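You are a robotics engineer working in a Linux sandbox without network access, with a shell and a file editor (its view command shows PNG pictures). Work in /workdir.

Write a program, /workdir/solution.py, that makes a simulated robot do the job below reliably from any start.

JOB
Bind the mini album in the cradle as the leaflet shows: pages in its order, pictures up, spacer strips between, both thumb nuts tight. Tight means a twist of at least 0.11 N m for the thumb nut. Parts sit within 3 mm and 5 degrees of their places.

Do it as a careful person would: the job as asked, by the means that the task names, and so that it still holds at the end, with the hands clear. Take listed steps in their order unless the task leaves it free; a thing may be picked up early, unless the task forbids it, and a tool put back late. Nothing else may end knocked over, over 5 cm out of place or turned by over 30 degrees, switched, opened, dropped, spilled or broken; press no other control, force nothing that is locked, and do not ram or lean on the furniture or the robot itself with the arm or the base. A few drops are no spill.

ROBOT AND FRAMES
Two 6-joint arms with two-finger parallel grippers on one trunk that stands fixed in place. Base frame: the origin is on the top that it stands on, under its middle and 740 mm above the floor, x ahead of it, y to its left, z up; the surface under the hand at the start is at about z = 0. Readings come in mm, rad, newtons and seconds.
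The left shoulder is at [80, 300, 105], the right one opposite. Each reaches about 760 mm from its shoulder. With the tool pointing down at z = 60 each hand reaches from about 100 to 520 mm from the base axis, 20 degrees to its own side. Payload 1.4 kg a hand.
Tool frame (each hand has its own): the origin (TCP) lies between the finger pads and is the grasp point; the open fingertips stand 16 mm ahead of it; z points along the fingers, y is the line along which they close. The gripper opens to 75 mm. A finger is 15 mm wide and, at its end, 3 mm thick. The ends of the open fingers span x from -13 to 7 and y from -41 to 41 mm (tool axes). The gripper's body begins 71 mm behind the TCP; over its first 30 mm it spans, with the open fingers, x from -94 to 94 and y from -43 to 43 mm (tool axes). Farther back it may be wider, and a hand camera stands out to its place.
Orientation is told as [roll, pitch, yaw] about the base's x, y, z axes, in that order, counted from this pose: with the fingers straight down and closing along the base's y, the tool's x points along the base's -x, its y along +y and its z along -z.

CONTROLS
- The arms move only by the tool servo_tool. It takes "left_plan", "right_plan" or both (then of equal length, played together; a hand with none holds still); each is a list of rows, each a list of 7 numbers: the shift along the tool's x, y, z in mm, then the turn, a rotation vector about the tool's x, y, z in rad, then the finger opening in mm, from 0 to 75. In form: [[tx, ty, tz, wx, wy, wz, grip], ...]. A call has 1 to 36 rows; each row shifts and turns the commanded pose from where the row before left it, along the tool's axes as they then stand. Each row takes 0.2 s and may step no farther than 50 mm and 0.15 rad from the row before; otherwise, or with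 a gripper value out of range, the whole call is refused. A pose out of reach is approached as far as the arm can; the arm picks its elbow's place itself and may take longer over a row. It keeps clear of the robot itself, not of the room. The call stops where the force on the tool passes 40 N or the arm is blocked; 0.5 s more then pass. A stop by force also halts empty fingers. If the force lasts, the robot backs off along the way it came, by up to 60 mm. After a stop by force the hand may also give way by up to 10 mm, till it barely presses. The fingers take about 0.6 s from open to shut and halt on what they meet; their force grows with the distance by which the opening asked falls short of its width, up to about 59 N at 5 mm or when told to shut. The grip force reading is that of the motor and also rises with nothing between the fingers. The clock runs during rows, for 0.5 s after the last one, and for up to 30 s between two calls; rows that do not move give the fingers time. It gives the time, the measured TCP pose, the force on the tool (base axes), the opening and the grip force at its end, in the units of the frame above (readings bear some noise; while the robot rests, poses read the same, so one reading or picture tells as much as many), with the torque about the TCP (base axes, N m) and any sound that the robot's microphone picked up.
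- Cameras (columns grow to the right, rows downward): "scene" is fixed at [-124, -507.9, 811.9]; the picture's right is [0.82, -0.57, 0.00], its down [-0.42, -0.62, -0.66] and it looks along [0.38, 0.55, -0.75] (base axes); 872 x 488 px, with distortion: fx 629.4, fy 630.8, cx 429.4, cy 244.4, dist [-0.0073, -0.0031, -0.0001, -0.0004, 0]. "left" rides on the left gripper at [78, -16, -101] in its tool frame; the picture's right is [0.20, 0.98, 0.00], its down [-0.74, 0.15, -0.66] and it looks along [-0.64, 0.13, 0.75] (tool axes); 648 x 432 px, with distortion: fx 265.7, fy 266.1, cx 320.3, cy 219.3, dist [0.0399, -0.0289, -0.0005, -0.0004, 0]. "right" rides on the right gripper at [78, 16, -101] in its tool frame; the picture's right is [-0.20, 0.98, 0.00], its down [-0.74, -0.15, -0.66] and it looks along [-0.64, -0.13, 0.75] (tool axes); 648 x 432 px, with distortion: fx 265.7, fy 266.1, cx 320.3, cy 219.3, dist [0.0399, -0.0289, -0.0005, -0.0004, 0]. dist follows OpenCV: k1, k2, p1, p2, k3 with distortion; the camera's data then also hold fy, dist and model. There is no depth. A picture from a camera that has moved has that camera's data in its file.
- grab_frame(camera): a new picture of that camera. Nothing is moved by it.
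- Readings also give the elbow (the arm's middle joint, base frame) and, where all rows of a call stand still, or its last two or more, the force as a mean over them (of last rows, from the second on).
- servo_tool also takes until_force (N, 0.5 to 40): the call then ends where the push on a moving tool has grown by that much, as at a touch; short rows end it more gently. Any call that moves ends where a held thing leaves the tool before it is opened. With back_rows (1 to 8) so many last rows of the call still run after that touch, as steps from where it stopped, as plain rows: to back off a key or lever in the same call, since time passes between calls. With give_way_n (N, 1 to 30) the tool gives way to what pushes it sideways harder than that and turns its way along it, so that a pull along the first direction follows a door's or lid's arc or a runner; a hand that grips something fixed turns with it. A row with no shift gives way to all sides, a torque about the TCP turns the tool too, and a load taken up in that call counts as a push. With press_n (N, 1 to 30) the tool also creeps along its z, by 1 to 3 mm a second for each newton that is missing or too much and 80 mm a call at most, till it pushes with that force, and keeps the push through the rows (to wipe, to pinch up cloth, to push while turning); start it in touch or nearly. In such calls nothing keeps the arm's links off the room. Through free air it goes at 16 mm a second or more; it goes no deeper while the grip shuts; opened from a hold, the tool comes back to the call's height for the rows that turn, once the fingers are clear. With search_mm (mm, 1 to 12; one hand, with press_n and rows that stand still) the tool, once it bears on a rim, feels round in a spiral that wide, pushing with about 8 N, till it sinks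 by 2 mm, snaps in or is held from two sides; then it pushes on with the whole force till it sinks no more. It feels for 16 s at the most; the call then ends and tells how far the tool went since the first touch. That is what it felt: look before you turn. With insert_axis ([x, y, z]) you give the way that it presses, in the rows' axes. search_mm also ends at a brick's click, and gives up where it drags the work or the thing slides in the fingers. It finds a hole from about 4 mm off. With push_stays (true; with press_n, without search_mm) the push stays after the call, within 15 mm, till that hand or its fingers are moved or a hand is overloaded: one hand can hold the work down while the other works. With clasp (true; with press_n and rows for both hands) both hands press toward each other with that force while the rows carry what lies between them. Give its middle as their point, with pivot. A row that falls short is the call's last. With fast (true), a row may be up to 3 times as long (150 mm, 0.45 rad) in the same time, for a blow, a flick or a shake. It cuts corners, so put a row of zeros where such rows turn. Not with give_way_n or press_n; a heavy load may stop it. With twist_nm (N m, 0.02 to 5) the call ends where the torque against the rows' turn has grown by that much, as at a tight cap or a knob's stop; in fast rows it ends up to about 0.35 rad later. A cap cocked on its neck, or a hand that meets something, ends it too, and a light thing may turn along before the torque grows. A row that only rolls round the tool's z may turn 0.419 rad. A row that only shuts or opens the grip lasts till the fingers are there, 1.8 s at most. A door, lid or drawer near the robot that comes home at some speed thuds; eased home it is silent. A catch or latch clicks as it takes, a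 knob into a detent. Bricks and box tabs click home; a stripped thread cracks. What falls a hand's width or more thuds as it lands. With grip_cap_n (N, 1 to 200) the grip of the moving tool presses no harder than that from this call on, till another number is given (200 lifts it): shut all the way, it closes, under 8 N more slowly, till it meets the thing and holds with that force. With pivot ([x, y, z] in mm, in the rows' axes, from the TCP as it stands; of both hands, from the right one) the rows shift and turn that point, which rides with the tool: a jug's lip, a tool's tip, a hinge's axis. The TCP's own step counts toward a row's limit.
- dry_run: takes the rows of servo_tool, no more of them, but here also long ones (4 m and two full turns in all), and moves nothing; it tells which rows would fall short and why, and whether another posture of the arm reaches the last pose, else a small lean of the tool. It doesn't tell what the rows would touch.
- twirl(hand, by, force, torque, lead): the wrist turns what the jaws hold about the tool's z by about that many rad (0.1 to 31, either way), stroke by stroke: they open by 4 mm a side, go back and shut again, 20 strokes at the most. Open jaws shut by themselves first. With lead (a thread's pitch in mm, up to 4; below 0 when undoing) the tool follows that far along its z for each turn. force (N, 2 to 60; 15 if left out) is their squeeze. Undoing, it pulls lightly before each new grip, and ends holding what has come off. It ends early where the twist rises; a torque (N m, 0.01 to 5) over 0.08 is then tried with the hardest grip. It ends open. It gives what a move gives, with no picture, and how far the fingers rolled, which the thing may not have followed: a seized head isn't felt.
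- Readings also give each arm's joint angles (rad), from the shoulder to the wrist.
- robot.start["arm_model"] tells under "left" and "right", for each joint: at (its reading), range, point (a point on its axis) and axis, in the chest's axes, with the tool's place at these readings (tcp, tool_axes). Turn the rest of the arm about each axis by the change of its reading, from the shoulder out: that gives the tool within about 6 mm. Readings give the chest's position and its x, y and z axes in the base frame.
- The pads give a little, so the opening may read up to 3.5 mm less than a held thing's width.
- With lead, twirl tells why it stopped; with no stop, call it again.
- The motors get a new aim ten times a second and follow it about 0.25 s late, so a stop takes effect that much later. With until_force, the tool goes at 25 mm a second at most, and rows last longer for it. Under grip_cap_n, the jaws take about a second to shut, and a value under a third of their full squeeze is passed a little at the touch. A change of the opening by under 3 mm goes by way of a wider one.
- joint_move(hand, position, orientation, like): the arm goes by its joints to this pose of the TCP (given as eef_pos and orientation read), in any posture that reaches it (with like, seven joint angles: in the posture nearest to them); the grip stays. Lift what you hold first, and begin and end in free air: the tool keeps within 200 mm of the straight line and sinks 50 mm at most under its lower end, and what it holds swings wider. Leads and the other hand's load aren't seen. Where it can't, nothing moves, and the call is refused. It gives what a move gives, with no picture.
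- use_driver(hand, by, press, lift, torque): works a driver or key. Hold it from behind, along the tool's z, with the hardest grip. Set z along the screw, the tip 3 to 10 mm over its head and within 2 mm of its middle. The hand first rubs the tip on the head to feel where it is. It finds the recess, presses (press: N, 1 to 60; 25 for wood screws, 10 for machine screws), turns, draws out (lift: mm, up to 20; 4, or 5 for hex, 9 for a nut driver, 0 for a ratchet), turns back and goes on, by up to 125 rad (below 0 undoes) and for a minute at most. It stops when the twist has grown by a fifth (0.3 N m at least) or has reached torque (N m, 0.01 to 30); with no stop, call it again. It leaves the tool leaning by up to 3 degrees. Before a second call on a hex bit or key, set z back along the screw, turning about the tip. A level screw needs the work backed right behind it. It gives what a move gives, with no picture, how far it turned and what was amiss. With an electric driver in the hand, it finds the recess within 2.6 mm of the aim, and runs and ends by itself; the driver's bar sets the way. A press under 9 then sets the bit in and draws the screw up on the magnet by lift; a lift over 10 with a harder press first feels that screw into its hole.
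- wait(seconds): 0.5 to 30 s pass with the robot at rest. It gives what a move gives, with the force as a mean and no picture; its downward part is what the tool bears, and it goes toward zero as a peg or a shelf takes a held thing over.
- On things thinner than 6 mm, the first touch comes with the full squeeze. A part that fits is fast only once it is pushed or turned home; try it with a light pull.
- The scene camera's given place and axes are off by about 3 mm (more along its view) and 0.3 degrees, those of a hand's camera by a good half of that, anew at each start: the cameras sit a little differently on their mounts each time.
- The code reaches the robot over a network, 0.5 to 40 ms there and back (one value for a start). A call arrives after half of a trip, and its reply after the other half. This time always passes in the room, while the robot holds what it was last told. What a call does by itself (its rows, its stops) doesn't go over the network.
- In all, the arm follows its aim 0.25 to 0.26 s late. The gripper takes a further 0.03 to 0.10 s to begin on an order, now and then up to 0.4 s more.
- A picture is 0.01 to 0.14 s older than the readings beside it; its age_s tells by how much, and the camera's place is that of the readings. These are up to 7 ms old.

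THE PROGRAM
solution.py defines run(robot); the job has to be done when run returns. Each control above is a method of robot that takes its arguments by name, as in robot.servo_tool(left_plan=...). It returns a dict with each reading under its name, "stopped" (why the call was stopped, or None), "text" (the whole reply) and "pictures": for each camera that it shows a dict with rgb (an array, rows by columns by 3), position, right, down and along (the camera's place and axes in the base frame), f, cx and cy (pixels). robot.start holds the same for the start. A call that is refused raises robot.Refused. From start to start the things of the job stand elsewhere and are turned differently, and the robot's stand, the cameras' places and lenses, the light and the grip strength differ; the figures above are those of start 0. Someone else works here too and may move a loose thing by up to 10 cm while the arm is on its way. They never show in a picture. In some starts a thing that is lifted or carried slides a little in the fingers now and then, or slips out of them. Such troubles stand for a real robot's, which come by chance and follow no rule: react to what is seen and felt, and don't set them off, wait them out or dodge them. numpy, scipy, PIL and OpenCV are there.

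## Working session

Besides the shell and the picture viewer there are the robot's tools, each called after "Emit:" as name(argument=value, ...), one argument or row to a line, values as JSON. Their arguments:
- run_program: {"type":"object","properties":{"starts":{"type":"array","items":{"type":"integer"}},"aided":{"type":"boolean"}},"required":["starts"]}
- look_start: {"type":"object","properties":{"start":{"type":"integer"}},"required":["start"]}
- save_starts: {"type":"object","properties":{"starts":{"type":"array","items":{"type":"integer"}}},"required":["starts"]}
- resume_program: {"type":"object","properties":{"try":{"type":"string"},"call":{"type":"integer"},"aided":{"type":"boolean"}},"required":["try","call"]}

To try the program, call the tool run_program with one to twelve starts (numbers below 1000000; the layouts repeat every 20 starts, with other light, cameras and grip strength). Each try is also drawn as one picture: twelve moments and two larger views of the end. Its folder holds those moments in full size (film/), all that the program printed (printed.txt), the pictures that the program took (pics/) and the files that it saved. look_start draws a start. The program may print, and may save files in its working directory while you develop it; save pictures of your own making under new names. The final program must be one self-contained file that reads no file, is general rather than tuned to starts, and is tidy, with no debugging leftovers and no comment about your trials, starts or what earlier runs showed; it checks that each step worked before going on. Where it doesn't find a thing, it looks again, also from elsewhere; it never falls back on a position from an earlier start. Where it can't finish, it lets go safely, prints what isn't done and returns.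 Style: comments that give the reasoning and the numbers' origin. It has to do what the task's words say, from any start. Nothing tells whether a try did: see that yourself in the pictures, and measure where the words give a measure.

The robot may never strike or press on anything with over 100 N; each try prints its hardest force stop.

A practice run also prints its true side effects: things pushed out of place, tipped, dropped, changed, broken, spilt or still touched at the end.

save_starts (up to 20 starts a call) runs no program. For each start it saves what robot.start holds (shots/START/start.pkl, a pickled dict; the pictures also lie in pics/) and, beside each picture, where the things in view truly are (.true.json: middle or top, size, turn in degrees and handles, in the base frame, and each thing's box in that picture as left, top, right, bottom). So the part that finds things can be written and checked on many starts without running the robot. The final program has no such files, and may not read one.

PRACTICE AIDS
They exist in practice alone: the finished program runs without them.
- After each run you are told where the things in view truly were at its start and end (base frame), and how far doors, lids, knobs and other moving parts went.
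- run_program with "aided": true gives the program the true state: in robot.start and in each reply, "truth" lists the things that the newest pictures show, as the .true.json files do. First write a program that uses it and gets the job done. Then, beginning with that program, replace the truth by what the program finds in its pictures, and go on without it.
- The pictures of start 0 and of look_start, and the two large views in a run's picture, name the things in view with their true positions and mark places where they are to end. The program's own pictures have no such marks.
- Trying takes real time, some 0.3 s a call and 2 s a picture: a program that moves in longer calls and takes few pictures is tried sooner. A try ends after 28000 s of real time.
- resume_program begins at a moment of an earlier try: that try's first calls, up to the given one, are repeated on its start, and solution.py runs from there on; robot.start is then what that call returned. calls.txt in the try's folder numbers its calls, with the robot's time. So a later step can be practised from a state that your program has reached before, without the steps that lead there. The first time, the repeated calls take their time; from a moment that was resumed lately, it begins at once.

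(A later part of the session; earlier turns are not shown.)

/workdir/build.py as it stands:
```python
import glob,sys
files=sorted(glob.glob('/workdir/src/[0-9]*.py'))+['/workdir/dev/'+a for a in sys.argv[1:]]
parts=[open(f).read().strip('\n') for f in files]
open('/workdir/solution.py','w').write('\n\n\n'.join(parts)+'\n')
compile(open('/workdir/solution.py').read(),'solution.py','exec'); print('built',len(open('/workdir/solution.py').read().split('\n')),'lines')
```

```bash
cd /workdir; cat src/00_head.py src/10_geometry.py src/20_view.py src/50_arm.py src/80_run.py
```

```text
"""Bind the mini album."""
from collections import namedtuple
from copy import copy
from itertools import permutations, product

import cv2
import numpy as np
from scipy import ndimage
from scipy.optimize import lsq_linear
from scipy.spatial.transform import Rotation
# ---------------------------------------------------------------------------
# Poses (4 x 4 matrices, mm and rad)
# ---------------------------------------------------------------------------

UP = np.array([0.0, 0.0, 1.0])
FINGERS_DOWN = np.diag([-1.0, 1.0, -1.0, 1.0])  # the tool at orientation [0, 0, 0]


def frame(rotation=np.eye(3), origin=(0.0, 0.0, 0.0)):
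    pose = np.eye(4)
    pose[:3, :3], pose[:3, 3] = rotation, origin
    return pose


def turn(vector):
    return cv2.Rodrigues(np.array(vector, float))[0]


def turn_vector(rotation):
    return Rotation.from_matrix(rotation).as_rotvec()


def shift(x=0.0, y=0.0, z=0.0):
    return frame(origin=(x, y, z))


def level(x, y, z, yaw):
    """The pose of something that lies flat."""
    return frame(turn(UP * yaw), (x, y, z))


def upright(x, y, z, yaw):
    """The pose of a tool whose fingers point straight down."""
    return level(x, y, z, yaw) @ FINGERS_DOWN


def raised(pose, height):
    return shift(z=height) @ pose


def inverse(pose):
    return frame(pose[:3, :3].T, -pose[:3, :3].T @ pose[:3, 3])


def carry(pose, points):
    return np.asarray(points, float) @ pose[:3, :3].T + pose[:3, 3]


def yaw_of(pose):
    return np.arctan2(pose[1, 0], pose[0, 0])


def tilt_of(pose):
    return np.arccos(np.clip(pose[2, 2], -1, 1))


def wrap(angle, period=2 * np.pi):
    return (angle + period / 2) % period - period / 2


def unit(vectors):
    return vectors / np.maximum(np.linalg.norm(vectors, axis=-1, keepdims=True), 1e-12)


def difference(a, b):
    """Shift and turn (base axes) that lead from pose a to pose b."""
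    return np.r_[b[:3, 3] - a[:3, 3], turn_vector(b[:3, :3] @ a[:3, :3].T)]


def moved(pose, change):
    """The counterpart of difference()."""
    return frame(turn(change[3:]) @ pose[:3, :3], pose[:3, 3] + change[:3])


def nearest_rotation(matrix):
    u, _, v = np.linalg.svd(matrix)
    return u @ v
# ---------------------------------------------------------------------------
# Pictures
# ---------------------------------------------------------------------------

class View:
    """One picture with its lens and with the best known pose of its camera."""

    def __init__(self, picture):
        self.rgb = np.asarray(picture["rgb"], np.float32)
        self.soft = cv2.GaussianBlur(self.rgb, (0, 0), 0.6)
        self.size = np.array(self.rgb.shape[1::-1])
        self.focal = np.array([picture["f"], picture.get("fy", picture["f"])], float)
        self.centre = np.array([picture["cx"], picture["cy"]], float)
        self.dist = np.array(picture.get("dist", np.zeros(5)), float)
        axes = np.array([picture["right"], picture["down"], picture["along"]], float).T
        self.told = frame(nearest_rotation(axes), picture["position"])
        self.pose = self.told.copy()
        self.free = np.ones(self.rgb.shape[:2], np.uint8)  # 0 where the robot hides the room
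        self.mat_colour = None

    @property
    def eye(self):
        return self.pose[:3, 3]

    def pixels(self, points):
        """Where points appear; far outside the picture if the lens cannot see them."""
        local = (np.asarray(points, float) - self.eye) @ self.pose[:3, :3]
        depth = np.maximum(local[..., 2], 1e-3)
        x, y = local[..., 0] / depth, local[..., 1] / depth
        r2 = x * x + y * y
        k1, k2, p1, p2, k3 = self.dist
        gain = 1 + r2 * (k1 + r2 * (k2 + r2 * k3))
        uv = np.stack([x * gain + 2 * p1 * x * y + p2 * (r2 + 2 * x * x),
                       y * gain + p1 * (r2 + 2 * y * y) + 2 * p2 * x * y], -1)
        # Beyond 55 degrees off the axis the lens polynomial folds back on itself.
        return np.where((r2 < 2.0)[..., None], uv * self.focal + self.centre, -1000.0)

    def rays(self, uv):
        """Lines of sight of pixels, in the camera's axes."""
        lens = np.array([[self.focal[0], 0, self.centre[0]], [0, self.focal[1], self.centre[1]], [0, 0, 1]])
        flat = cv2.undistortPointsIter(np.asarray(uv, float).reshape(-1, 1, 2), lens, self.dist,
                                       None, None, (3, 30, 1e-6)).reshape(-1, 2)
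        return np.c_[flat, np.ones(len(flat))]

    def shows(self, uv, margin=0):
        inside = np.all((uv >= margin) & (uv <= self.size - 1 - margin), axis=-1)
        at = np.clip(np.round(uv).astype(int), 0, self.size - 1)
        return inside & (self.free[at[..., 1], at[..., 0]] > 0)

    def colours(self, uv):
        """Colours at a two-dimensional array of pixel places."""
        return cv2.remap(self.soft, uv.astype(np.float32), None, cv2.INTER_CUBIC,
                         borderMode=cv2.BORDER_REPLICATE)

    def plan(self, pose, half_x, half_y, cell):
        """The picture laid onto a plane: colours and what is in view, indexed [x, y] of the pose."""
        x, y = (np.arange(-int(half / cell), int(half / cell) + 1) * cell for half in (half_x, half_y))
        local = np.stack([*np.meshgrid(x, y, indexing="ij"), np.zeros((len(x), len(y)))], -1)
        points = carry(pose, local)
        uv = self.pixels(points)
        return self.colours(uv), self.shows(uv, 2), points
# ---------------------------------------------------------------------------
# The arms
# ---------------------------------------------------------------------------

WIDE_OPEN = 75.0
AT_LIMIT = 0.06   # rad that a joint should keep from its end, to leave room for corrections
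FINGERTIP = 16.0  # the fingertips stand this far ahead of the TCP

# The fingers' outlines as the hand's camera sees them, measured in pictures: which finger (-1 on
# the camera's side), both ends (tool axes, y outward from the finger's inner face), outward direction.
FINGER_LINES = [(-1, (7.1, 2.7, 11.5), (7.4, 6.9, -13.0), (0, 1, 0)),
                (-1, (7.8, 9.6, -20.5), (7.8, 22.3, -51.0), (0, 1, 0)),
                (1, (8.0, 1.5, 11.5), (8.0, 6.0, -14.0), (0, 1, 0)),
                (1, (8.1, 8.7, -20.5), (8.2, 18.8, -45.0), (0, 1, 0)),
                (-1, (-9.4, -0.4, 9.5), (-52.9, 2.3, -38.5), (-1, 0, 0)),
                (1, (-9.4, -0.4, 9.5), (-52.9, 2.3, -38.5), (-1, 0, 0)),
                (1, (-2.0, 0.0, 15.1), (3.0, 0.0, 15.1), (0, 0, 1))]
FINGER_HULLS = [[(8, 0, 15), (8, 2.5, 15), (-6, 0, 15), (8, 9.5, -20), (8, 0, -20), (-36, 0, -20)],
                [(8, 9.5, -20), (8, 0, -20), (-36, 0, -20), (8, 27, -56), (10, 27, -70), (-75, 0, -62)]]


class Chain:
    """An arm's joints and links, as robot.start tells them."""

    TURNING = [0, 1, 3, 4, 5, 6]  # the third of the seven joints is fixed

    def __init__(self, start, name):
        model = start["arm_model"][name]
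        chest = frame(nearest_rotation(np.array(start["chest axes"]).T), start["chest position"])
        self.at = np.array(model["at"])[self.TURNING]
        self.low, self.high = (np.array(model["range"])[self.TURNING] + (0.02, -0.02)).T
        self.low[2] = 0.45  # with the elbow straighter than this, the arm is hard to steer
        self.points = carry(chest, model["point"])[self.TURNING]
        self.axes = unit(np.array(model["axis"])[self.TURNING] @ chest[:3, :3].T)
        self.tool = chest @ frame(nearest_rotation(np.array(model["tool_axes"]).T), model["tcp"])

    def pose(self, joints):
        """The tool's pose, and how it changes with each joint (6 x 6)."""
        pose, axes, points = np.eye(4), [], []
        for axis, point, angle in zip(self.axes, self.points, joints - self.at):
            axes.append(pose[:3, :3] @ axis)
            points.append(carry(pose, point))
            rotation = turn(axis * angle)
            pose = pose @ frame(rotation, point - rotation @ point)
        pose = pose @ self.tool
        return pose, np.c_[np.cross(axes, pose[:3, 3] - points), axes].T


class TrueChain:
    """Where the tool truly is at given joint readings, learnt from the pictures of the mat.

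    The unknowns: each joint's zero (6), the arm's foot's shift (3) and turn (3), and the sag of
    shoulder and elbow (2). Their usual values and spreads come from calibrating against the grid.
    """

    USUAL = np.r_[np.radians([0, 0.45, 0.3, 0, 0, 0]), 0, 0, 0, np.radians([0, -1.1, 0, 0.3, 0.3])]
    SPREAD = np.r_[np.radians([1, 1, 1, 5, 2, 3]), 20, 12, 6, np.radians([0.5, 0.6, 1, 0.3, 0.3])]
    SCATTER = np.array([0.6, 0.6, 0.6, 0.004, 0.004, 0.004])  # backlash that no model explains

    def __init__(self, chain):
        self.chain = chain
        self.errors = self.USUAL.copy()
        self.covariance = np.diag(self.SPREAD ** 2)
        self.rest = np.zeros(6)  # what the model left unexplained in the newest picture

    def model(self, joints):
        """The pose, and how it changes with the joints and with the unknowns."""
        levers = -self.chain.pose(joints)[1][2, 1:3] / 300
        joints = joints + self.errors[:6] + np.r_[0, self.errors[12:] * levers, 0, 0, 0]
        pose, by_joint = self.chain.pose(joints)
        foot, rotation = self.chain.points[0], turn(self.errors[9:12])
        by_foot = np.eye(6)
        by_foot[:3, 3:] = np.cross(np.eye(3), pose[:3, 3] - foot).T
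        pose = frame(rotation, foot - rotation @ foot + self.errors[6:9]) @ pose
        return pose, by_joint, np.c_[by_joint, by_foot, by_joint[:, 1:3] * levers]

    def pose(self, joints):
        return moved(self.model(joints)[0], self.rest)

    def doubt(self, joints):
        """By how many mm the predicted place may be off."""
        slope = self.model(joints)[2][:3]
        return 1 + np.sqrt(np.trace(slope @ self.covariance @ slope.T))

    def learn(self, sightings):
        """Fit the unknowns to pairs of joint readings and true poses, the newest last."""
        for _ in range(2 if len(sightings) > 8 else 4):
            normal_matrix = np.diag(1 / self.SPREAD ** 2)
            gradient = (self.USUAL - self.errors) / self.SPREAD ** 2
            for joints, seen in sightings:
                pose, _, slope = self.model(joints)
                slope = slope / self.SCATTER[:, None]
                normal_matrix += slope.T @ slope
                gradient += slope.T @ (difference(pose, seen) / self.SCATTER)
            self.covariance = np.linalg.inv(normal_matrix)
            self.errors = self.errors + self.covariance @ gradient
        self.rest = difference(self.model(joints)[0], seen)

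    def solve(self, goal, joints):
        """The readings near the given ones that put the tool there; at a joint's limit the turn gives way."""
        weight = np.array([1, 1, 1, 40, 40, 10])
        for _ in range(25):
            pose, slope, _ = self.model(joints)
            error = difference(moved(pose, self.rest), goal) * weight
            # The rows below the slope damp the step, which a nearly straight elbow would blow up.
            low, high = np.maximum(self.chain.low - joints, -0.25), np.minimum(self.chain.high - joints, 0.25)
            step = lsq_linear(np.vstack([slope * weight[:, None], 4 * np.eye(6)]), np.r_[error, np.zeros(6)],
                              (low, high), method="bvls").x
            joints = joints + step
            if np.abs(step).max() < 2e-4:
                break
        return joints

    def posture(self, goal, joints):
        """Like solve(), for a goal that may lie far off: first aim the shoulder and the wrist's roll."""
        joints, foot = joints.copy(), self.chain.points[0]
        now, then = (np.arctan2(*(pose[:3, 3] - foot)[1::-1]) for pose in (self.pose(joints), goal))
        joints[0] += wrap(then - now) * np.sign(self.chain.axes[0, 2])
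        pose, slope, _ = self.model(joints)
        roll = yaw_of(inverse(pose) @ goal) * np.sign(slope[3:, 5] @ pose[:3, 2])
        joints[5] = wrap(joints[5] + roll)
        return self.solve(goal, np.clip(joints, self.chain.low, self.chain.high))


class Arm:
    """One arm with its gripper and camera. All poses are true ones, not those that it reads."""

    def __init__(self, robot, name):
        self.robot, self.name = robot, name
        self.side = 1 if name == "left" else -1
        self.chain = Chain(robot.start, name)
        self.true = TrueChain(self.chain)
        self.reading = robot.start
        self.command = self.read_pose()  # the rows of servo_tool go on from the last commanded pose
        self.grip = WIDE_OPEN
        self.mat = None
        self.told_mount = inverse(self.command) @ View(robot.start["pictures"][name]).told
        self.mount = self.told_mount
        self.finger_views, self.sightings = [], []
        self.load = self.in_hand = None  # what it holds, and that thing's pose in the tool's frame
        self.load_share = 1.0            # how well the load's edges fitted in the last picture
        self.taken_from = None           # where the load lay

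    def read(self, what):
        return np.array(self.reading[f"{self.name}_{what}"], float)

    def read_pose(self):
        rotation = Rotation.from_euler("xyz", self.read("orientation")).as_matrix()
        return frame(rotation, self.read("eef_pos")) @ FINGERS_DOWN

    @property
    def joints(self):
        """The angles read in steps of 0.1 degrees, or 0.7 mm at the tool; the tool's pose reads finer."""
        joints = self.read("joint angles")[Chain.TURNING]
        pose, slope = self.chain.pose(joints)
        return joints + np.linalg.solve(slope, difference(pose, self.read_pose())).clip(-0.01, 0.01)

    @property
    def pose(self):
        return self.true.pose(self.joints)

    @property
    def opening(self):
        return float(self.read("opening"))

    def spans(self, thing):
        """Whether the shut fingers stand as far apart as the thing is wide; the pads give by up to 3.5 mm."""
        return thing.width - 4.5 < self.opening < thing.width + 1.5

    def bearing(self, pose):
        """The direction in which a place lies from the arm's foot."""
        return np.arctan2(*(pose[:3, 3] - self.chain.points[0])[1::-1])

    def distance(self, pose):
        return np.linalg.norm((pose[:3, 3] - self.chain.points[0])[:2])

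    def nearest(self, goal):
        """The pose that the tool would reach when sent to the goal."""
        return self.true.pose(self.true.posture(goal, self.joints))

    def strain(self, goal):
        """0 for a pose well within reach, AT_LIMIT where a joint is at its end, then plus the rad that it misses by.

        A nearly straight elbow counts as well, for small moves then turn the joints far.
        """
        joints = self.true.posture(goal, self.joints)
        error = difference(goal, self.true.pose(joints))
        margin = np.minimum(joints - self.chain.low, self.chain.high - joints).min()
        return (np.linalg.norm(error[3:]) + np.linalg.norm(error[:3]) / 100
                + max(0, AT_LIMIT - margin) + 0.15 * max(0, 0.9 - joints[2]))

    def meets_itself(self, *goals):
        """Close to the arm's foot, the gripper's wide body may meet it."""
        poses = [self.command, *self.route(goals, 40)[::-3][::-1]]
        rows = [[*(difference(a, b).reshape(2, 3) @ a[:3, :3]).ravel(), self.grip] for a, b in zip(poses, poses[1:])]
        return "robot's body" in self.robot.dry_run(**{self.name + "_plan": np.array(rows).tolist()})["text"]

    # -- moving --

    def route(self, goals, pace):
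        """Poses as the arm reads them, pace mm apart, that lead along straight lines through the goals."""
        path, joints = [], self.joints
        for goal in goals:
            end = self.true.posture(goal, joints)
            a, b = self.true.pose(joints)[:3, 3], self.true.pose(end)[:3, 3]
            swing = np.linalg.norm(self.true.model(joints)[1][3:] @ (end - joints))
            count = int(np.ceil(max(np.linalg.norm(b - a) / pace, swing / 0.11, 1)))
            for part in np.arange(1, count + 1) / count:
                between = np.clip(joints + part * (end - joints), self.chain.low, self.chain.high)
                between = self.true.solve(frame(self.true.pose(between)[:3, :3], a + part * (b - a)), between)
                path.append(self.chain.pose(between)[0])
            joints = end
        return path

    def go(self, *goals, pace=35.0, fine=False, **options):
        """Move through the goals, pace mm a row. Tells whether nothing stopped it.

        Friction holds the joints a little off their command. A fine move keeps that lag, so that
        a small step is commanded as just that step.
        """
        path = self.route(goals, pace)
        lag = difference(self.chain.pose(self.joints)[0], self.command)
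        shares = np.ones(len(path)) if fine else np.linspace(1, 0, len(path) + 1)[1:]
        done = self.play([moved(pose, lag * share) for pose, share in zip(path, shares)], **options)
        if done and not fine:
            # Part of the lag is lasting (sag, or a command that the robot has set back).
            self.command = moved(self.command, 0.3 * difference(self.command, self.read_pose()))
        return done

    def play(self, poses, **options):
        rows, most_turn = [], 0.44 if options.get("fast") else 0.145
        for pose in poses:
            change = difference(self.command, pose)
            count = int(max(np.linalg.norm(change[:3]) / 48, np.linalg.norm(change[3:]) / most_turn)) + 1
            for left in range(count, 0, -1):
                change = difference(self.command, pose).reshape(2, 3) @ self.command[:3, :3] / left
                step, swing = change[0].round(1), change[1].round(4)  # the robot rounds them so
                rows.append([*step, *swing, self.grip])
                self.command = self.command @ frame(turn(swing), step)
        for first in range(0, len(rows), 36):
            plan = np.array(rows[first:first + 36]).tolist()
            self.reading = self.robot.servo_tool(**{self.name + "_plan": plan}, **options)
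            if self.reading["stopped"]:
                break
        astray = difference(self.command, self.read_pose())
        if self.reading["stopped"] or np.linalg.norm(astray[:3]) > 8 or np.linalg.norm(astray[3:]) > 0.06:
            self.command = self.read_pose()  # as the robot does after a stop, or a row that fell short
        return not self.reading["stopped"] and np.linalg.norm(astray[:3]) < 20

    def swivel(self, start, axis, angle, pace, **options):
        """From the pose `start`, turn about the vertical through a point, pace rad a row. Tells whether nothing stopped it.

        The TCP lies beside the last joint's axis, so the whole arm takes part, and its errors would
        lead a plain roll some millimetres astray.
        """
        path, joints = [], self.joints
        for part in np.linspace(0, angle, int(abs(angle) / pace) + 2)[1:]:
            joints = self.true.solve(level(*axis, part) @ shift(*-axis) @ start, joints)
            path.append(self.chain.pose(joints)[0])
        return self.play(path, **options)

    def set_grip(self, opening, **options):
        self.grip = float(np.clip(opening, 0, WIDE_OPEN))
        return self.play([self.command], **options)

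    # -- seeing --

    def finger_frames(self, opening):
        """For each finger, how to take points from its table into the tool's frame."""
        sides = {finger: finger * self.side for finger in (-1, 1)}
        return {finger: frame(np.diag([1, y, 1]), (0, y * opening / 2, 0)) for finger, y in sides.items()}

    def calibrate_mount(self, view):
        """The camera sits up to 5 mm off its told place; the open fingers in its pictures show where."""
        view = copy(view)
        view.pose = self.told_mount
        self.finger_views.append(view)
        frames = self.finger_frames(WIDE_OPEN)
        rows = np.vstack([segment(*carry(frames[finger], (a, b)), frames[finger][:3, :3] @ out, 1)
                          for finger, a, b, out in FINGER_LINES])
        result = fit(lambda eye: rows, self.finger_views, np.eye(4), (2, 1.2, 2, 0.002, 0.002, 0.002),
                     reaches=(10, 7, 5, 3, 2, 2))
        self.mount = inverse(result.pose) @ self.told_mount

    def free_pixels(self, view):
        """The mask of what the gripper leaves in view."""
        reach = max(45, self.opening / 2 + 27)
        hulls = [carry(place, hull) for place in self.finger_frames(self.opening).values() for hull in FINGER_HULLS]
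        hulls.append([(x, y * reach, z) for x, z in ((10, -60), (-75, -60), (10, -90), (-75, -110)) for y in (-1, 1)])
        free = np.ones(view.rgb.shape[:2], np.uint8)
        for hull in hulls:
            local = carry(inverse(self.mount), hull)
            uv = local[:, :2] / local[:, 2:] * view.focal + view.centre
            cv2.fillConvexPoly(free, cv2.convexHull(np.round(uv).astype(np.int32)), 0)
        return cv2.erode(free, np.ones((7, 7), np.uint8))

    def look(self):
        """A new picture. If view.sure, the grid in it has told where the camera and the tool are."""
        view = View(self.robot.grab_frame(camera=self.name)["pictures"][self.name])
        if self.opening > WIDE_OPEN - 0.5 and len(self.finger_views) < 5:
            self.calibrate_mount(view)
        view.free = self.free_pixels(view)
        # Before anything is learnt, the place that the tool reads is the best guess.
        expected = self.pose if self.sightings else self.read_pose()
        doubt = self.true.doubt(self.joints) if self.sightings else 12.0

        def guess(rotation):
            axes = expected[:3, :3] if rotation is None else rotation @ self.mount[:3, :3].T
            return frame(axes, expected[:3, 3]) @ self.mount

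        camera = locate_camera(view, self.mat, guess, doubt)
        view.sure = camera is not None
        view.pose = camera if view.sure else guess(None)
        if view.sure:
            # Of several sightings in one posture only the newest counts.
            self.sightings = [old for old in self.sightings[-40:] if np.abs(old[0] - self.joints).max() > 0.15]
            self.sightings.append((self.joints, camera))
            self.true.learn([(joints, seen @ inverse(self.mount)) for joints, seen in self.sightings])
        return view
def run(robot):
    job = Job(robot)
    for step in (job.bind, job.clear_hands):
        try:
            step()
        except (Trouble, robot.Refused) as trouble:
            print(f"Stopped: {trouble}.")
    if job.missing:
        print("Not done: " + ", ".join(part.name for part in job.missing) + ".")
    else:
        print("The album is bound and both nuts are tight.")
```

```bash
cd /workdir; cat src/60_things.py src/40_edges.py
```

```text
# ---------------------------------------------------------------------------
# The things of the job. Sizes are measured in pictures located by the grid.
# ---------------------------------------------------------------------------
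# A thing's frame lies in the middle of its underside: x along its length, y toward its holes, z up.

RAIL_TOP = 20.0      # the drying rests stand 12 mm high on the mat
POST_X, POST_Y = 35.0, 19.0
POST_TOP = 44.0      # above the post cover's underside

# Colours as log(red / green), log(blue / green) and log brightness, each relative to the mat's,
# which takes out the light and the camera's cast; then the spread of the hue and of the brightness.
COLOURS = {"red": (1.17, -0.24, -0.3, 0.25, 0.8), "yellow": (0.27, -1.25, 0.05, 0.25, 0.8),
           "green": (-0.59, -0.44, -0.55, 0.2, 0.8), "blue": (-0.5, 0.33, -0.1, 0.2, 0.8),
           "brown": (0.35, -0.49, 0.1, 0.08, 0.8), "wood": (0.22, -0.34, 0.25, 0.07, 0.8),
           "dark": (0.1, 0.02, -1.0, 0.08, 0.45), "pale": (0.02, -0.15, 0.5, 0.16, 0.35),
           "teal": (-0.17, -0.01, -0.35, 0.08, 0.6), "brass": (0.32, -1.1, -0.2, 0.28, 1.0)}


def likeness(colours, white, name):
    """From 0 to 1: how much like the named colour these are, where a grey thing has the colour white."""
    red, blue, bright, hue_spread, bright_spread = COLOURS[name]
    logs = np.log((colours.clip(0) + 5) / (white + 5))
    hue = np.hypot(logs[..., 0] - logs[..., 1] - red, logs[..., 2] - logs[..., 1] - blue) / hue_spread
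    return np.exp(-0.5 * (hue ** 4 + ((logs.mean(-1) - bright) / bright_spread) ** 4))


def post_edges(x, above, eye):
    """A post's outline above some height; its last 7 mm taper to a tip of 2 mm radius."""
    rows = [circle(x, POST_Y, POST_TOP, 2.0, count=12),
            cone_sides((x, POST_Y), (POST_TOP - 7, 2.95), (POST_TOP - 1, 2.15), eye)]
    if above < POST_TOP - 10:
        rows.append(cone_sides((x, POST_Y), (above + 1, 2.95), (POST_TOP - 7, 2.95), eye))
    return np.vstack(rows)


class Thing:
    name = "thing"
    period = 2 * np.pi                 # the turn after which it looks the same
    supports = (RAIL_TOP, MAT_TOP)     # heights at which it may lie
    holes = ((-POST_X, POST_Y, 0), (POST_X, POST_Y, 0))
    rim = POST_TOP                     # the height in the album at which it may catch on its way down
    least_count = 50                   # so many samples of its edges must be in view
    least_share = 0.62                 # with the right pose 75 to 99 % meet an edge, with a wrong one up to half
    slip = (3, 0.6, 3, 0.03, 0.08, 0.02)  # leeway in the fingers: it may slide and pivot between them
    half, thick, height = (0.0, 0.0), 0.0, 0.0
    faces = ()                         # seen from above: colour, x from, x to, y from, y to
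    bulges = ()                        # boxes (low corner, high corner) that may hide its own edges

    def __init__(self):
        self.pose = None
        self.seat = shift(y=POST_Y - self.holes[0][1])  # its place in the album's frame, but for the height

    @property
    def face_height(self):
        return self.thick

    @property
    def leads(self):
        """The points of its underside that must get past the rim."""
        return self.holes

    @property
    def width(self):
        return 2 * self.half[1]

    def outline(self, eye):
        raise NotImplementedError

    def edges(self, eye):
        rows = self.outline(eye)
        return rows[~hidden(rows[:, :3], eye, [(np.eye(4), *box) for box in self.bulges])]

    def board(self):
        return rectangle(-self.half[0], self.half[0], -self.half[1], self.half[1], self.thick)

    def hole_rims(self):
        return np.vstack([circle(x, y, self.thick, 3.45, count=16) for x, y, _ in self.holes])

    def is_shown_by(self, result):
        return result.share > self.least_share and result.count >= self.least_count

    def covers(self, pose):
        return self.pose is not None and np.all(np.abs((inverse(self.pose) @ pose)[:2, 3]) < self.half)

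    def boxes(self, pose):
        """What it hides of other things, with a margin for the blur of its own edges."""
        half = np.array(self.half) + 0.8
        return [(pose, (*-half, 0), (*half, self.thick)), *((pose, *box) for box in self.bulges)]


class Page(Thing):
    half, thick, height = (55.0, 29.0), 2.4, 6.0
    bulges = (((-46.8, -24.8, 2.4), (46.8, 3.8, 5.9)),)  # the picture stands proud of the page

    def __init__(self, colour):
        super().__init__()
        self.colour, self.name = colour, f"{colour} page"
        self.faces = ((colour, -55, 55, -29, 29), (None, -47, 47, -25, 4))

    def outline(self, eye):
        return np.vstack([self.board(), self.hole_rims(), rectangle(-47, 47, -25, 4, self.height, -1)])


class Strip(Thing):
    name, period = "spacer strip", np.pi
    holes = ((-POST_X, 0, 0), (POST_X, 0, 0))
    half, thick, height = (55.0, 10.0), 4.0, 4.0
    faces = (("brown", -55, 55, -10, 10),)

    def outline(self, eye):
        return np.vstack([self.board(), self.hole_rims()])


class PostCover(Thing):
    name = "post cover"
    half, thick, height = (57.0, 30.0), 3.0, POST_TOP
    rim, leads = 6.0, ((-57, 0, 0), (57, 0, 0))  # its ends go between the cradle's walls
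    faces = (("dark", -57, 57, -30, 30), ("pale", -47, 47, -25, 4))
    bulges = (((-46.8, -24.8, 3.0), (46.8, 3.8, 6.5)),)

    def outline(self, eye):
        return np.vstack([self.board(), rectangle(-47, 47, -25, 4, 6.6, -1),
                          *(post_edges(x, self.thick, eye) for x in (-POST_X, POST_X))])


class PatternedCover(Thing):
    name = "patterned cover"
    half, thick, height = (57.0, 30.0), 3.0, 3.0
    faces = (("dark", -57, 57, 8, 30), ("pale", -57, 57, -30, 8))

    def outline(self, eye):
        return np.vstack([self.board(), self.hole_rims(), segment((-55, 8.1, 3), (55, 8.1, 3), (0, 1, 0), -1)])


class Nut(Thing):
    """A knurled head, 20 mm across and 8 mm high, on a narrow collar."""

    name, period, supports = "thumb nut", 0.0, (MAT_TOP,)
    holes = ((0, 0, 0),)
    half, thick, height = (10.0, 10.0), 12.0, 12.0
    rim = POST_TOP + 2  # its thread takes hold at the post's very tip; lifted from there, it would lift the album
    least_count, least_share = 20, 0.5  # it mirrors the dark gripper, so that parts of its outline fade
    slip = (0.02, 0.3, 3, 0.002, 0.002, 0.002)  # it is too small to show its distance, and slides only downward
    faces = (("brass", -9, 9, -9, 9),)

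    def outline(self, eye):
        """Its silhouette and hole. The near top edge is left out: its bevel glints now light, now dark."""
        top, foot = circle(0, 0, 11.7, 9.9, count=48), circle(0, 0, 3.7, 9.75, count=48)
        facing = ((eye - foot[:, :3]) * foot[:, 6:9]).sum(1) > 0
        return np.vstack([top[~facing], foot[facing], circle(0, 0, 12, 3.05, count=8),
                          cone_sides((0, 0), (4, 9.85), (11.5, 9.85), eye)])


class Cradle(Thing):
    name, period, supports = "cradle", np.pi, (MAT_TOP,)
    half, thick, height = (74.5, 50.8), 10.0, 30.0
    face_height = 22.0
    ledge = 24.0  # the post cover rests this high, between two wooden blocks with walls round it
    faces = (("teal", -75, 75, -50, 50), ("wood", -66, -40, -38, 38), ("wood", 40, 66, -38, 38))
    bulges = tuple((np.minimum(*corners) + 0.2, np.maximum(*corners) - 0.2)
                   for low, high in (((40, -38, 10), (65.5, 38, ledge)), ((57.7, -38, 10), (65.5, 38, 29)),
                                     ((40, 32, 10), (65.5, 38, 29)), ((40, -38, 10), (65.5, -32, 29)))
                   for corners in (np.array([low, high]), np.array([low, high]) * (-1, 1, 1)))

    def outline(self, eye):
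        """The edges of base and walls; their bevels make the walls look half a millimetre lower."""
        rows = [rectangle(-self.half[0], self.half[0], -self.half[1], self.half[1], 10, weight=0.1)]
        for end in (-1, 1):
            rows += [segment((65.6 * end, -36, 29.4), (65.6 * end, 36, 29.4), (end, 0, 0)),
                     segment((57.6 * end, -30, 29.4), (57.6 * end, 30, 29.4), (-end, 0, 0)),
                     segment((39.8 * end, -30, self.ledge), (39.8 * end, 30, self.ledge), (-end, 0, 0))]
            for side in (-1, 1):
                rows += [segment((41 * end, 38 * side, 29.6), (65 * end, 38 * side, 29.6), (0, side, 0)),
                         segment((41 * end, 32 * side, 29.6), (57 * end, 32 * side, 29.6), (0, -side, 0))]
        return np.vstack(rows)


class Album:
    """The post cover with what is stacked on it so far, in the post cover's frame."""

    def __init__(self):
        self.pose = None
        self.parts = []
        self.nuts = []  # those that are tight

    @property
    def thick(self):
        return sum(part.thick for part in self.parts)

    @property
    def free_posts(self):
        return [x for x in (-POST_X, POST_X) if all(nut.seat[0, 3] != x for nut in self.nuts)]

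    def place_of(self, part, height):
        return self.pose @ raised(part.seat, height)

    def misfit(self, part, height):
        """How far the part's leads lie beside their places at the most, and how high each is above that height."""
        errors = carry(part.pose, part.leads) - carry(self.place_of(part, height), part.leads)
        return np.linalg.norm(errors[:, :2], axis=1).max(), errors[:, 2]

    def marks(self, eye, but=None):
        """The outlines of the posts, or of the nuts on them."""
        rows = [post_edges(x, self.thick, eye) for x in self.free_posts if x != but]
        for nut in self.nuts:
            place = np.r_[nut.seat[:2, 3], self.thick]
            rows.append(nut.edges(eye - place) + np.r_[place, np.zeros(8)])
        return np.vstack(rows)


def colour_maps(names, views, plane, half_x, half_y, cell):
    """For each colour, a map of it on the plane from all views; steep looks count most."""
    sums, total = dict.fromkeys(names, 0.0), 1e-6
    for view in views:
        colours, seen, points = view.plan(plane, half_x, half_y, cell)
        weight = seen * (unit(view.eye - points) @ plane[:3, 2]).clip(0) ** 8
        total = total + weight
        for name in names:
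            sums[name] = sums[name] + weight * likeness(colours, view.mat_colour, name)
    return {name: (sums[name] / total).astype(np.float32) for name in names}, points


def colour_matches(thing, views, plane):
    """Poses on the plane, best first, at which the colours lie as on the thing's face."""
    cell, border = 2.0, 6.0
    names = {face[0] for face in thing.faces if face[0]}
    maps, points = colour_maps(names, views, plane, *(MAT_HALF + 40), cell)
    steps = int(np.hypot(*thing.half) / cell + 6)
    x, y = np.mgrid[-steps:steps + 1, -steps:steps + 1] * cell
    yaws = np.arange(0, max(thing.period, 0.01), np.radians(4))
    scores = np.zeros((len(yaws), *points.shape[:2]), np.float32)
    for score, yaw in zip(scores, yaws):
        u, v = np.cos(yaw) * x + np.sin(yaw) * y, np.cos(yaw) * y - np.sin(yaw) * x
        near = (np.abs(u) < thing.half[0] + border) & (np.abs(v) < thing.half[1] + border)
        for name in names:
            wanted = np.zeros(x.shape, bool)
            for colour, x0, x1, y0, y1 in thing.faces:
                wanted[(u > x0) & (u < x1) & (v > y0) & (v < y1)] = colour == name
            kernel = wanted / wanted.sum() - (near & ~wanted) / (near & ~wanted).sum()
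            score += cv2.filter2D(maps[name], -1, np.float32(kernel / len(names)), borderType=cv2.BORDER_CONSTANT)
    best = scores.max(0)
    peaks = np.argwhere((best == ndimage.maximum_filter(best, 13)) & (best > 0.25))
    return [(best[i, j], level(*points[i, j], yaw_of(plane) + yaws[scores[:, i, j].argmax()]))
            for i, j in sorted(peaks, key=lambda p: -best[p[0], p[1]])[:8]]


LYING = (4, 4, 0.2, 0.003, 0.003, 0.06)  # leeway of a thing that lies flat at a known height


def fit_around(thing, views, guess, leeway, boxes=(), enough=0.75):
    """Like fit(), but if too few samples meet an edge, try again from all round the guess.

    A fit finds its way from some 2 mm off, so only the directions with more leeway need new starts.
    """
    best = fit(thing.edges, views, guess, leeway, boxes)
    if best.share < enough:
        levers = (1, 1, 1, thing.half[1], thing.half[0], 0)
        for start in product(*((-1.25 * free, 0, 1.25 * free) if free * lever > 2 else (0,)
                               for free, lever in zip(leeway, levers))):
            if any(start):
                result = fit(thing.edges, views, guess @ frame(turn(start[3:]), start[:3]), leeway, boxes)
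                if result.share > best.share + 0.02 and result.count >= thing.least_count:
                    best = result
    return best


def nearest_views(views, pose):
    return sorted(views, key=lambda view: np.linalg.norm(view.eye - pose[:3, 3]))[:3]


def search(thing, views, mat, support, taken=()):
    """The poses, best first, where colours and edges fit the thing lying at that height, clear of those taken."""
    found = []
    for score, pose in colour_matches(thing, views, raised(mat, support + thing.face_height - MAT_TOP)):
        if not any(other.covers(pose) for other in taken):
            result = fit_around(thing, nearest_views(views, pose), raised(pose, -thing.face_height), LYING)
            if thing.is_shown_by(result):
                found.append((score + result.share, result.pose))
    return [pose for _, pose in sorted(found, key=lambda pair: -pair[0])]
# ---------------------------------------------------------------------------
# Fitting a thing's edges to pictures
# ---------------------------------------------------------------------------
# An edge sample is one row: point (3), tangent (3), outward direction (3),
# polarity (+1 brighter outside, -1 darker outside, 0 either) and weight.

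def segment(a, b, outward, polarity=0, weight=1.0, count=None):
    a, b = np.array(a, float), np.array(b, float)
    count = count or max(2, int(np.linalg.norm(b - a) / 2.5))
    points = a + (b - a) * ((np.arange(count) + 0.5) / count)[:, None]
    return np.c_[points, np.tile(np.r_[unit(b - a), outward, polarity, weight], (count, 1))]


def circle(x, y, z, radius, polarity=0, weight=1.0, count=20):
    angle = np.arange(count) * 2 * np.pi / count
    out = np.c_[np.cos(angle), np.sin(angle), np.zeros(count)]
    return np.c_[out * radius + (x, y, z), np.cross(UP, out), out, np.tile((polarity, weight), (count, 1))]


def rectangle(x0, x1, y0, y1, z, polarity=0, weight=1.0, corner=2.5):
    """The four sides, without the rounded corners."""
    return np.vstack([segment((x0 + corner, y0, z), (x1 - corner, y0, z), (0, -1, 0), polarity, weight),
                      segment((x0 + corner, y1, z), (x1 - corner, y1, z), (0, 1, 0), polarity, weight),
                      segment((x0, y0 + corner, z), (x0, y1 - corner, z), (-1, 0, 0), polarity, weight),
                      segment((x1, y0 + corner, z), (x1, y1 - corner, z), (1, 0, 0), polarity, weight)])


def cone_sides(axis, low, high, eye):
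    """The two outlines of a slim upright cone as seen from the eye; low and high are (height, radius)."""
    toward = np.r_[eye[:2] - axis, 0]
    graze = np.arccos(min(low[1] / np.linalg.norm(toward), 1.0))
    rows = []
    for side in (-1, 1):
        out = turn(UP * side * graze) @ unit(toward)
        rows.append(segment(*(out * radius + (*axis, z) for z, radius in (low, high)), out,
                            count=int((high[0] - low[0]) / 1.5)))
    return np.vstack(rows)


def hidden(points, eye, boxes):
    """Which points lie behind any of the boxes (pose, low corner, high corner)."""
    result = np.zeros(len(points), bool)
    for pose, low, high in boxes:
        back = inverse(pose)
        start, way = carry(back, points), carry(back, eye) - carry(back, points)
        way = np.where(np.abs(way) < 1e-9, 1e-9, way)
        a, b = (np.array(low) - start) / way, (np.array(high) - start) / way
        enter, leave = np.minimum(a, b).max(1), np.maximum(a, b).min(1)
        result |= (leave > np.maximum(enter, 0.002)) & (enter < 1)
    return result


def find_edges(view, rows, pose, reach):
    """Look across each sample for the nearest clear edge, within reach pixels.

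    Gives the rows in view, their pixel normals, the found pixels and the edges' steepness.
    """
    points = carry(pose, rows[:, :3])
    uv = view.pixels(points)
    along = unit(view.pixels(points + 0.1 * rows[:, 3:6] @ pose[:3, :3].T) - uv)
    normal = np.c_[-along[:, 1], along[:, 0]]
    outward = view.pixels(points + 0.1 * rows[:, 6:9] @ pose[:3, :3].T) - uv
    normal *= np.where((normal * outward).sum(1) < 0, -1, 1)[:, None]
    keep = view.shows(uv, 4) & view.shows(uv + 2 * normal) & view.shows(uv - 2 * normal)
    rows, uv, normal = rows[keep], uv[keep], normal[keep]
    if not len(rows):
        return rows, normal, uv, np.zeros(0)
    steps = np.arange(-reach - 1, reach + 1.01, 0.5)
    profile = view.colours(uv[:, None] + steps[:, None] * normal[:, None])
    slope = profile[:, 2:] - profile[:, :-2]
    steep = np.sqrt((slope ** 2).mean(2))
    steep[slope.sum(2) * rows[:, 9:10] < 0] = 0
    steps = steps[1:-1]
    peak = (steep[:, 1:-1] >= steep[:, :-2]) & (steep[:, 1:-1] > steep[:, 2:])
    merit = np.sqrt(steep[:, 1:-1]) * peak * np.exp(-0.5 * (steps[1:-1] / (0.7 * reach)) ** 2)
    best, index = merit.argmax(1) + 1, np.arange(len(rows))
    before, top, after = (steep[index, best + k] for k in (-1, 0, 1))
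    offset = steps[best] + 0.25 * (before - after) / np.minimum(before - 2 * top + after, -1e-6)
    found = merit.max(1) > 0
    return rows, normal, uv + np.where(found, offset, 0)[:, None] * normal, top * found


Fit = namedtuple("Fit", "pose share count")  # share: of the samples in view, those that met an edge


def fit(edges, views, guess, leeway, boxes=(), reaches=(6, 4, 3, 2, 2)):
    """Move a thing from the guess until its edges, edges(eye), lie on those of the pictures.

    leeway: how far the guess may be off along and about the thing's own axes (6 numbers).
    """
    pose, leeway = guess.copy(), np.asarray(leeway, float)
    share = count = 0
    for reach in reaches:
        matches = []
        for view in views:
            rows = edges(carry(inverse(pose), view.eye))
            rows = rows[~hidden(carry(pose, rows[:, :3]), view.eye, boxes)]
            match = find_edges(view, rows, pose, reach)
            if len(match[0]):
                matches.append((view, *match))
        if not matches:
            return Fit(pose, 0.0, 0)
        for scale in np.array([0.6, 0.4, 0.25]) * reach:
            off = inverse(guess) @ pose
            normal_matrix = np.diag(1 / leeway ** 2)
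            gradient = np.r_[off[:3, 3], turn_vector(off[:3, :3])] / leeway ** 2
            met = count = 0
            for view, rows, normal, found, steep in matches:
                points = carry(pose, rows[:, :3])
                uv = view.pixels(points)
                error = ((uv - found) * normal).sum(1)
                slope = np.stack([((view.pixels(points + 0.05 * axis) - uv) * normal).sum(1) / 0.05
                                  for axis in pose[:3, :3].T], 1).clip(-20, 20)
                jacobian = np.c_[slope, np.cross(rows[:, :3], slope)]
                # An edge of 8 grey levels a pixel is found about as well as any; neighbouring
                # samples share their errors, so each counts as good to only about a pixel.
                weight = rows[:, 10] * np.minimum(steep / 8, 1) ** 2 / (1 + (error / scale) ** 2) ** 2
                normal_matrix += (jacobian * weight[:, None]).T @ jacobian
                gradient += jacobian.T @ (weight * error)
                met += np.sum((np.abs(error) < 0.9) & (steep > 2.0))
                count += len(rows)
            step = -np.linalg.solve(normal_matrix, gradient)
            pose = pose @ frame(turn(step[3:]), step[:3])
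            share = met / count
    return Fit(pose, share, count)


def fit_about(pivot, edges, views, guess, leeway, boxes=()):
    """Like fit(), with the leeway reckoned at another point of the thing."""
    offset = np.r_[pivot, np.zeros(8)]
    result = fit(lambda eye: edges(eye + pivot) - offset, views, guess @ shift(*pivot), leeway, boxes)
    return result._replace(pose=result.pose @ inverse(shift(*pivot)))
```

```bash
cd /workdir; cat dev/hooks.py dev/run0.py dev/resume1.py dev/lib.py dev/slides.py; python build.py hooks.py run0.py
```

```text
import pickle, time, sys, traceback, io, os
np.set_printoptions(precision=2, suppress=True, linewidth=200)
LOG = []
class Counting:
    def __init__(self, robot, n=0):
        self.robot, self.n, self.start, self.Refused, self.truth = robot, n, robot.start, robot.Refused, None
        self.clock = 0
    def __getattr__(self, name):
        f = getattr(self.robot, name)
        def call(**k):
            self.n += 1
            r = f(**k)
            if 'truth' in r: self.truth = r['truth']
            if 'clock' in r: self.clock = r['clock']
            if r.get('stopped'): note('STOP', name, r['stopped'])
            m = [l for l in r.get('text', '').split('\n') if 'sound' in l.lower() or 'heard' in l.lower()]
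            if m or name == 'twirl': note('TEXT', name, m if name != 'twirl' else r['text'][:400])
            return r
        return call
ROBOT = None
_look = Arm.look
def _logged_look(self, *a, **k):
    view = _look(self, *a, **k)
    f = sys._getframe(1)
    view.index = len(LOG)
    LOG.append(dict(h=self.name, rgb=cv2.imencode('.png', view.rgb.astype(np.uint8))[1], lens=(view.focal, view.centre, view.dist), pose=view.pose, told=view.told,
                    free=np.packbits(view.free), sure=view.sure, mat_colour=view.mat_colour, mount=self.mount, opening=self.opening, tool=self.pose, mat=self.mat,
                    where=f.f_code.co_name + '<' + f.f_back.f_code.co_name, clock=self.reading['clock'], truth=ROBOT.truth, call=ROBOT.n,
                    in_hand=self.in_hand, load=self.load and self.load.name, joints=self.joints))
    return view
Arm.look = _logged_look
def save_log():
    for k in range(0, len(LOG), 70): pickle.dump(LOG[k:k + 70], open('views%02d.pkl' % (k // 70), 'wb'))
NOTES = open('notes.txt', 'w')
def note(*a):
    def f(x):
        if isinstance(x, np.ndarray) and x.shape == (6,) and a[0] not in ('guide',): x = x * [1, 1, 1, 57.3, 57.3, 57.3]
        return '%.2f' % x if isinstance(x, float) else ' '.join(str(x).split())
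    print('#%d c%d %.0fs' % (len(LOG) - 1, ROBOT.n, ROBOT.clock), *map(f, a), file=NOTES, flush=True)
class _P(pickle.Pickler):
    def persistent_id(self, obj):
        if isinstance(obj, type) and globals().get(obj.__name__) is obj and obj.__module__ == __name__: return obj.__name__
        if isinstance(obj, Counting): return '@robot'
class _U(pickle.Unpickler):
    def persistent_load(self, pid):
        return ROBOT if pid == '@robot' else None if pid == '@none' else globals()[pid]
def save_state(job, tag=''):
    readings = [a.reading for a in job.arms]
    for a in job.arms: a.reading = {k: v for k, v in a.reading.items() if k != 'pictures'}; a.finger_views = a.finger_views if len(a.finger_views) < 5 else [None] * 5
    _P(open('state_%d.pkl' % ROBOT.n, 'wb')).dump(job)
    note('STATE', ROBOT.n, tag)
def load_state(run, call):
    return _U(open(f'/workdir/runs/{run}/state_{call}.pkl', 'rb')).load()
def true_of(thing):
    t = ROBOT.truth or []
    t = t['things'] if isinstance(t, dict) else t
    key = thing.name if 'cover' in thing.name else thing.name.split()[-1]
    t = [x for x in t if x['name'].endswith(key)]
    if not t or thing.pose is None: return None
    x = min(t, key=lambda x: np.linalg.norm(np.array(x['centre']) - thing.pose[:3, 3] - (0, 0, thing.height / 2)))
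    return x['centre'], x['yaw'], x['tilt'], x['foot_top_z']
_persist = Job.persist
def _logged_persist(self, step, part):
    save_state(self, part.name)
    _persist(self, step, part)
    note('TRUE', true_of(part), part.pose[:3, 3])
Job.persist = _logged_persist
_see_nut = Job.see_nut
def _logged_nut(self, arm, nut):
    _see_nut(self, arm, nut)
    if ROBOT.truth: note('true', true_of(nut))
Job.see_nut = _logged_nut
_run = run
_init = Job.__init__
def _keep(self, robot):
    global JOB
    _init(self, robot); JOB = self
Job.__init__ = _keep
def run(robot):
    global ROBOT
    ROBOT = Counting(robot)
    try:
        _run(ROBOT)
    except Exception:
        print(traceback.format_exc()[-600:])
    save_state(JOB, 'end')
    save_log()
RUN, CALL = '027_start22', 189
def run(robot):
    global ROBOT
    ROBOT = Counting(robot, CALL)
    job = load_state(RUN, CALL)
    for a in job.arms: a.reading = robot.start
    job.park()
    arm = job.right
    first = True
    for x, y in ((182, -245), (160, -245), (182, -300), (182, -145), (150, -100), (150, 0), (225, -395), (200, -395)):
        res = []
        for yaw in (-90, -45, 0, 45, 90):
          for lean in (0,):
            goal = upright(x, y, 27, np.radians(yaw))
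            joints = arm.true.posture(goal, arm.joints)
            poses = [arm.chain.pose(arm.true.posture(raised(goal, 85), arm.joints))[0], arm.chain.pose(joints)[0]]
            rows, c = [], arm.command
            for p in poses:
                rows.append([*(difference(c, p).reshape(2, 3) @ c[:3, :3]).ravel(), 40]); c = p
            r = robot.dry_run(right_plan=np.array(rows).tolist())
            if first: note('keys', list(r), r['text'], r.get('stopped')); first = False
            note('dry', x, y, yaw, float(arm.strain(goal)), joints.round(2).tolist(), r['text'][:330])
import glob,pickle,sys
for _f in sorted(glob.glob('/workdir/src/[0-9]*.py')): exec(compile(open(_f).read(),_f,'exec'))
from mont import mont
np.set_printoptions(precision=2,suppress=True,linewidth=200)
def calviews(s):
    am,log=pickle.load(open(f'/workdir/runs/004_start{s}/log.pkl','rb')); _,loc=pickle.load(open(f'/workdir/dev/loc{s}.pkl','rb'))
    out={}
    for k,h,tag,r,p0,R0,p,R,i in loc:
        if tag in('small','rot'): continue
        c=View(log[k][2]['pictures'][h]); c.pose=frame(R,p); c.r=r; c.h=h; c.tag=tag; out[k]=c
    return out
def overlay(view,items,sc=4,pad=12,gain=1.3,rot=True,box=None):
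    """items: (rows,pose)"""
    uvs=[view.pixels(carry(T,r[:,:3])) for r,T in items]
    a=np.vstack(uvs); a=a[np.all((a>0)&(a<view.size),1)]
    lo=np.maximum(a.min(0)-pad,0).astype(int); hi=np.minimum(a.max(0)+pad,view.size).astype(int)
    if box: lo,hi=np.array(box[:2]),np.array(box[2:])
    im=cv2.resize(np.clip(view.rgb[lo[1]:hi[1],lo[0]:hi[0]]*gain,0,255).astype(np.uint8),None,fx=sc,fy=sc,interpolation=cv2.INTER_CUBIC)
    for k,uv in enumerate(uvs):
        for p in uv[view.shows(uv)]: cv2.circle(im,tuple(np.round(((p-lo+.5)*sc-.5)*16).astype(int)),14,[(0,255,0),(255,0,255),(0,255,255)][k%3],-1,cv2.LINE_AA,4)
    return im[::-1,::-1].copy() if rot else im
def loadviews(run,only=None):
    import os
    L=sum((pickle.load(open(f,'rb')) for f in sorted(glob.glob(f'/workdir/runs/{run}/views*.pkl'))),[]); out=[]
    for k,d in enumerate(L):
        if only is not None and k not in only: out.append(None); continue
        v=View.__new__(View); v.rgb=cv2.imdecode(d['rgb'],1).astype(np.float32); v.soft=cv2.GaussianBlur(v.rgb,(0,0),.6); v.size=np.array(v.rgb.shape[1::-1])
        v.focal,v.centre,v.dist=d['lens']; v.free=np.unpackbits(d['free']).reshape(v.rgb.shape[:2]); v.index=k
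        for a in d:
            if a not in('rgb','lens','free'): setattr(v,a,d[a])
        out.append(v)
    return out
def u8(a,g=1): return (np.asarray(a)*g).clip(0,255).astype(np.uint8)
import re,sys,glob,numpy as np
for f in sorted(sum([glob.glob(f'/workdir/runs/{a}*/notes.txt') for a in sys.argv[1:]],[])):
    prev=''
    for l in open(f):
        m=re.search(r'(held|lying) (.*?) (True|False) (\S+) (\d+) \[(.*?)\]',l)
        if m:
            d=np.array(m[6].split(),float)
            if (np.abs(d[:3]).max()>1.3 or np.abs(d[3:]).max()>2.5 or float(m[4])<.62 or m[3]=='False'): print(f.split('/')[-2],l.strip()[:130],'| prev',prev.split()[3] if prev else '')
        if 'left the tool' in l: print(f.split('/')[-2],l.strip()[:130])
        prev=l
built 1775 lines
```

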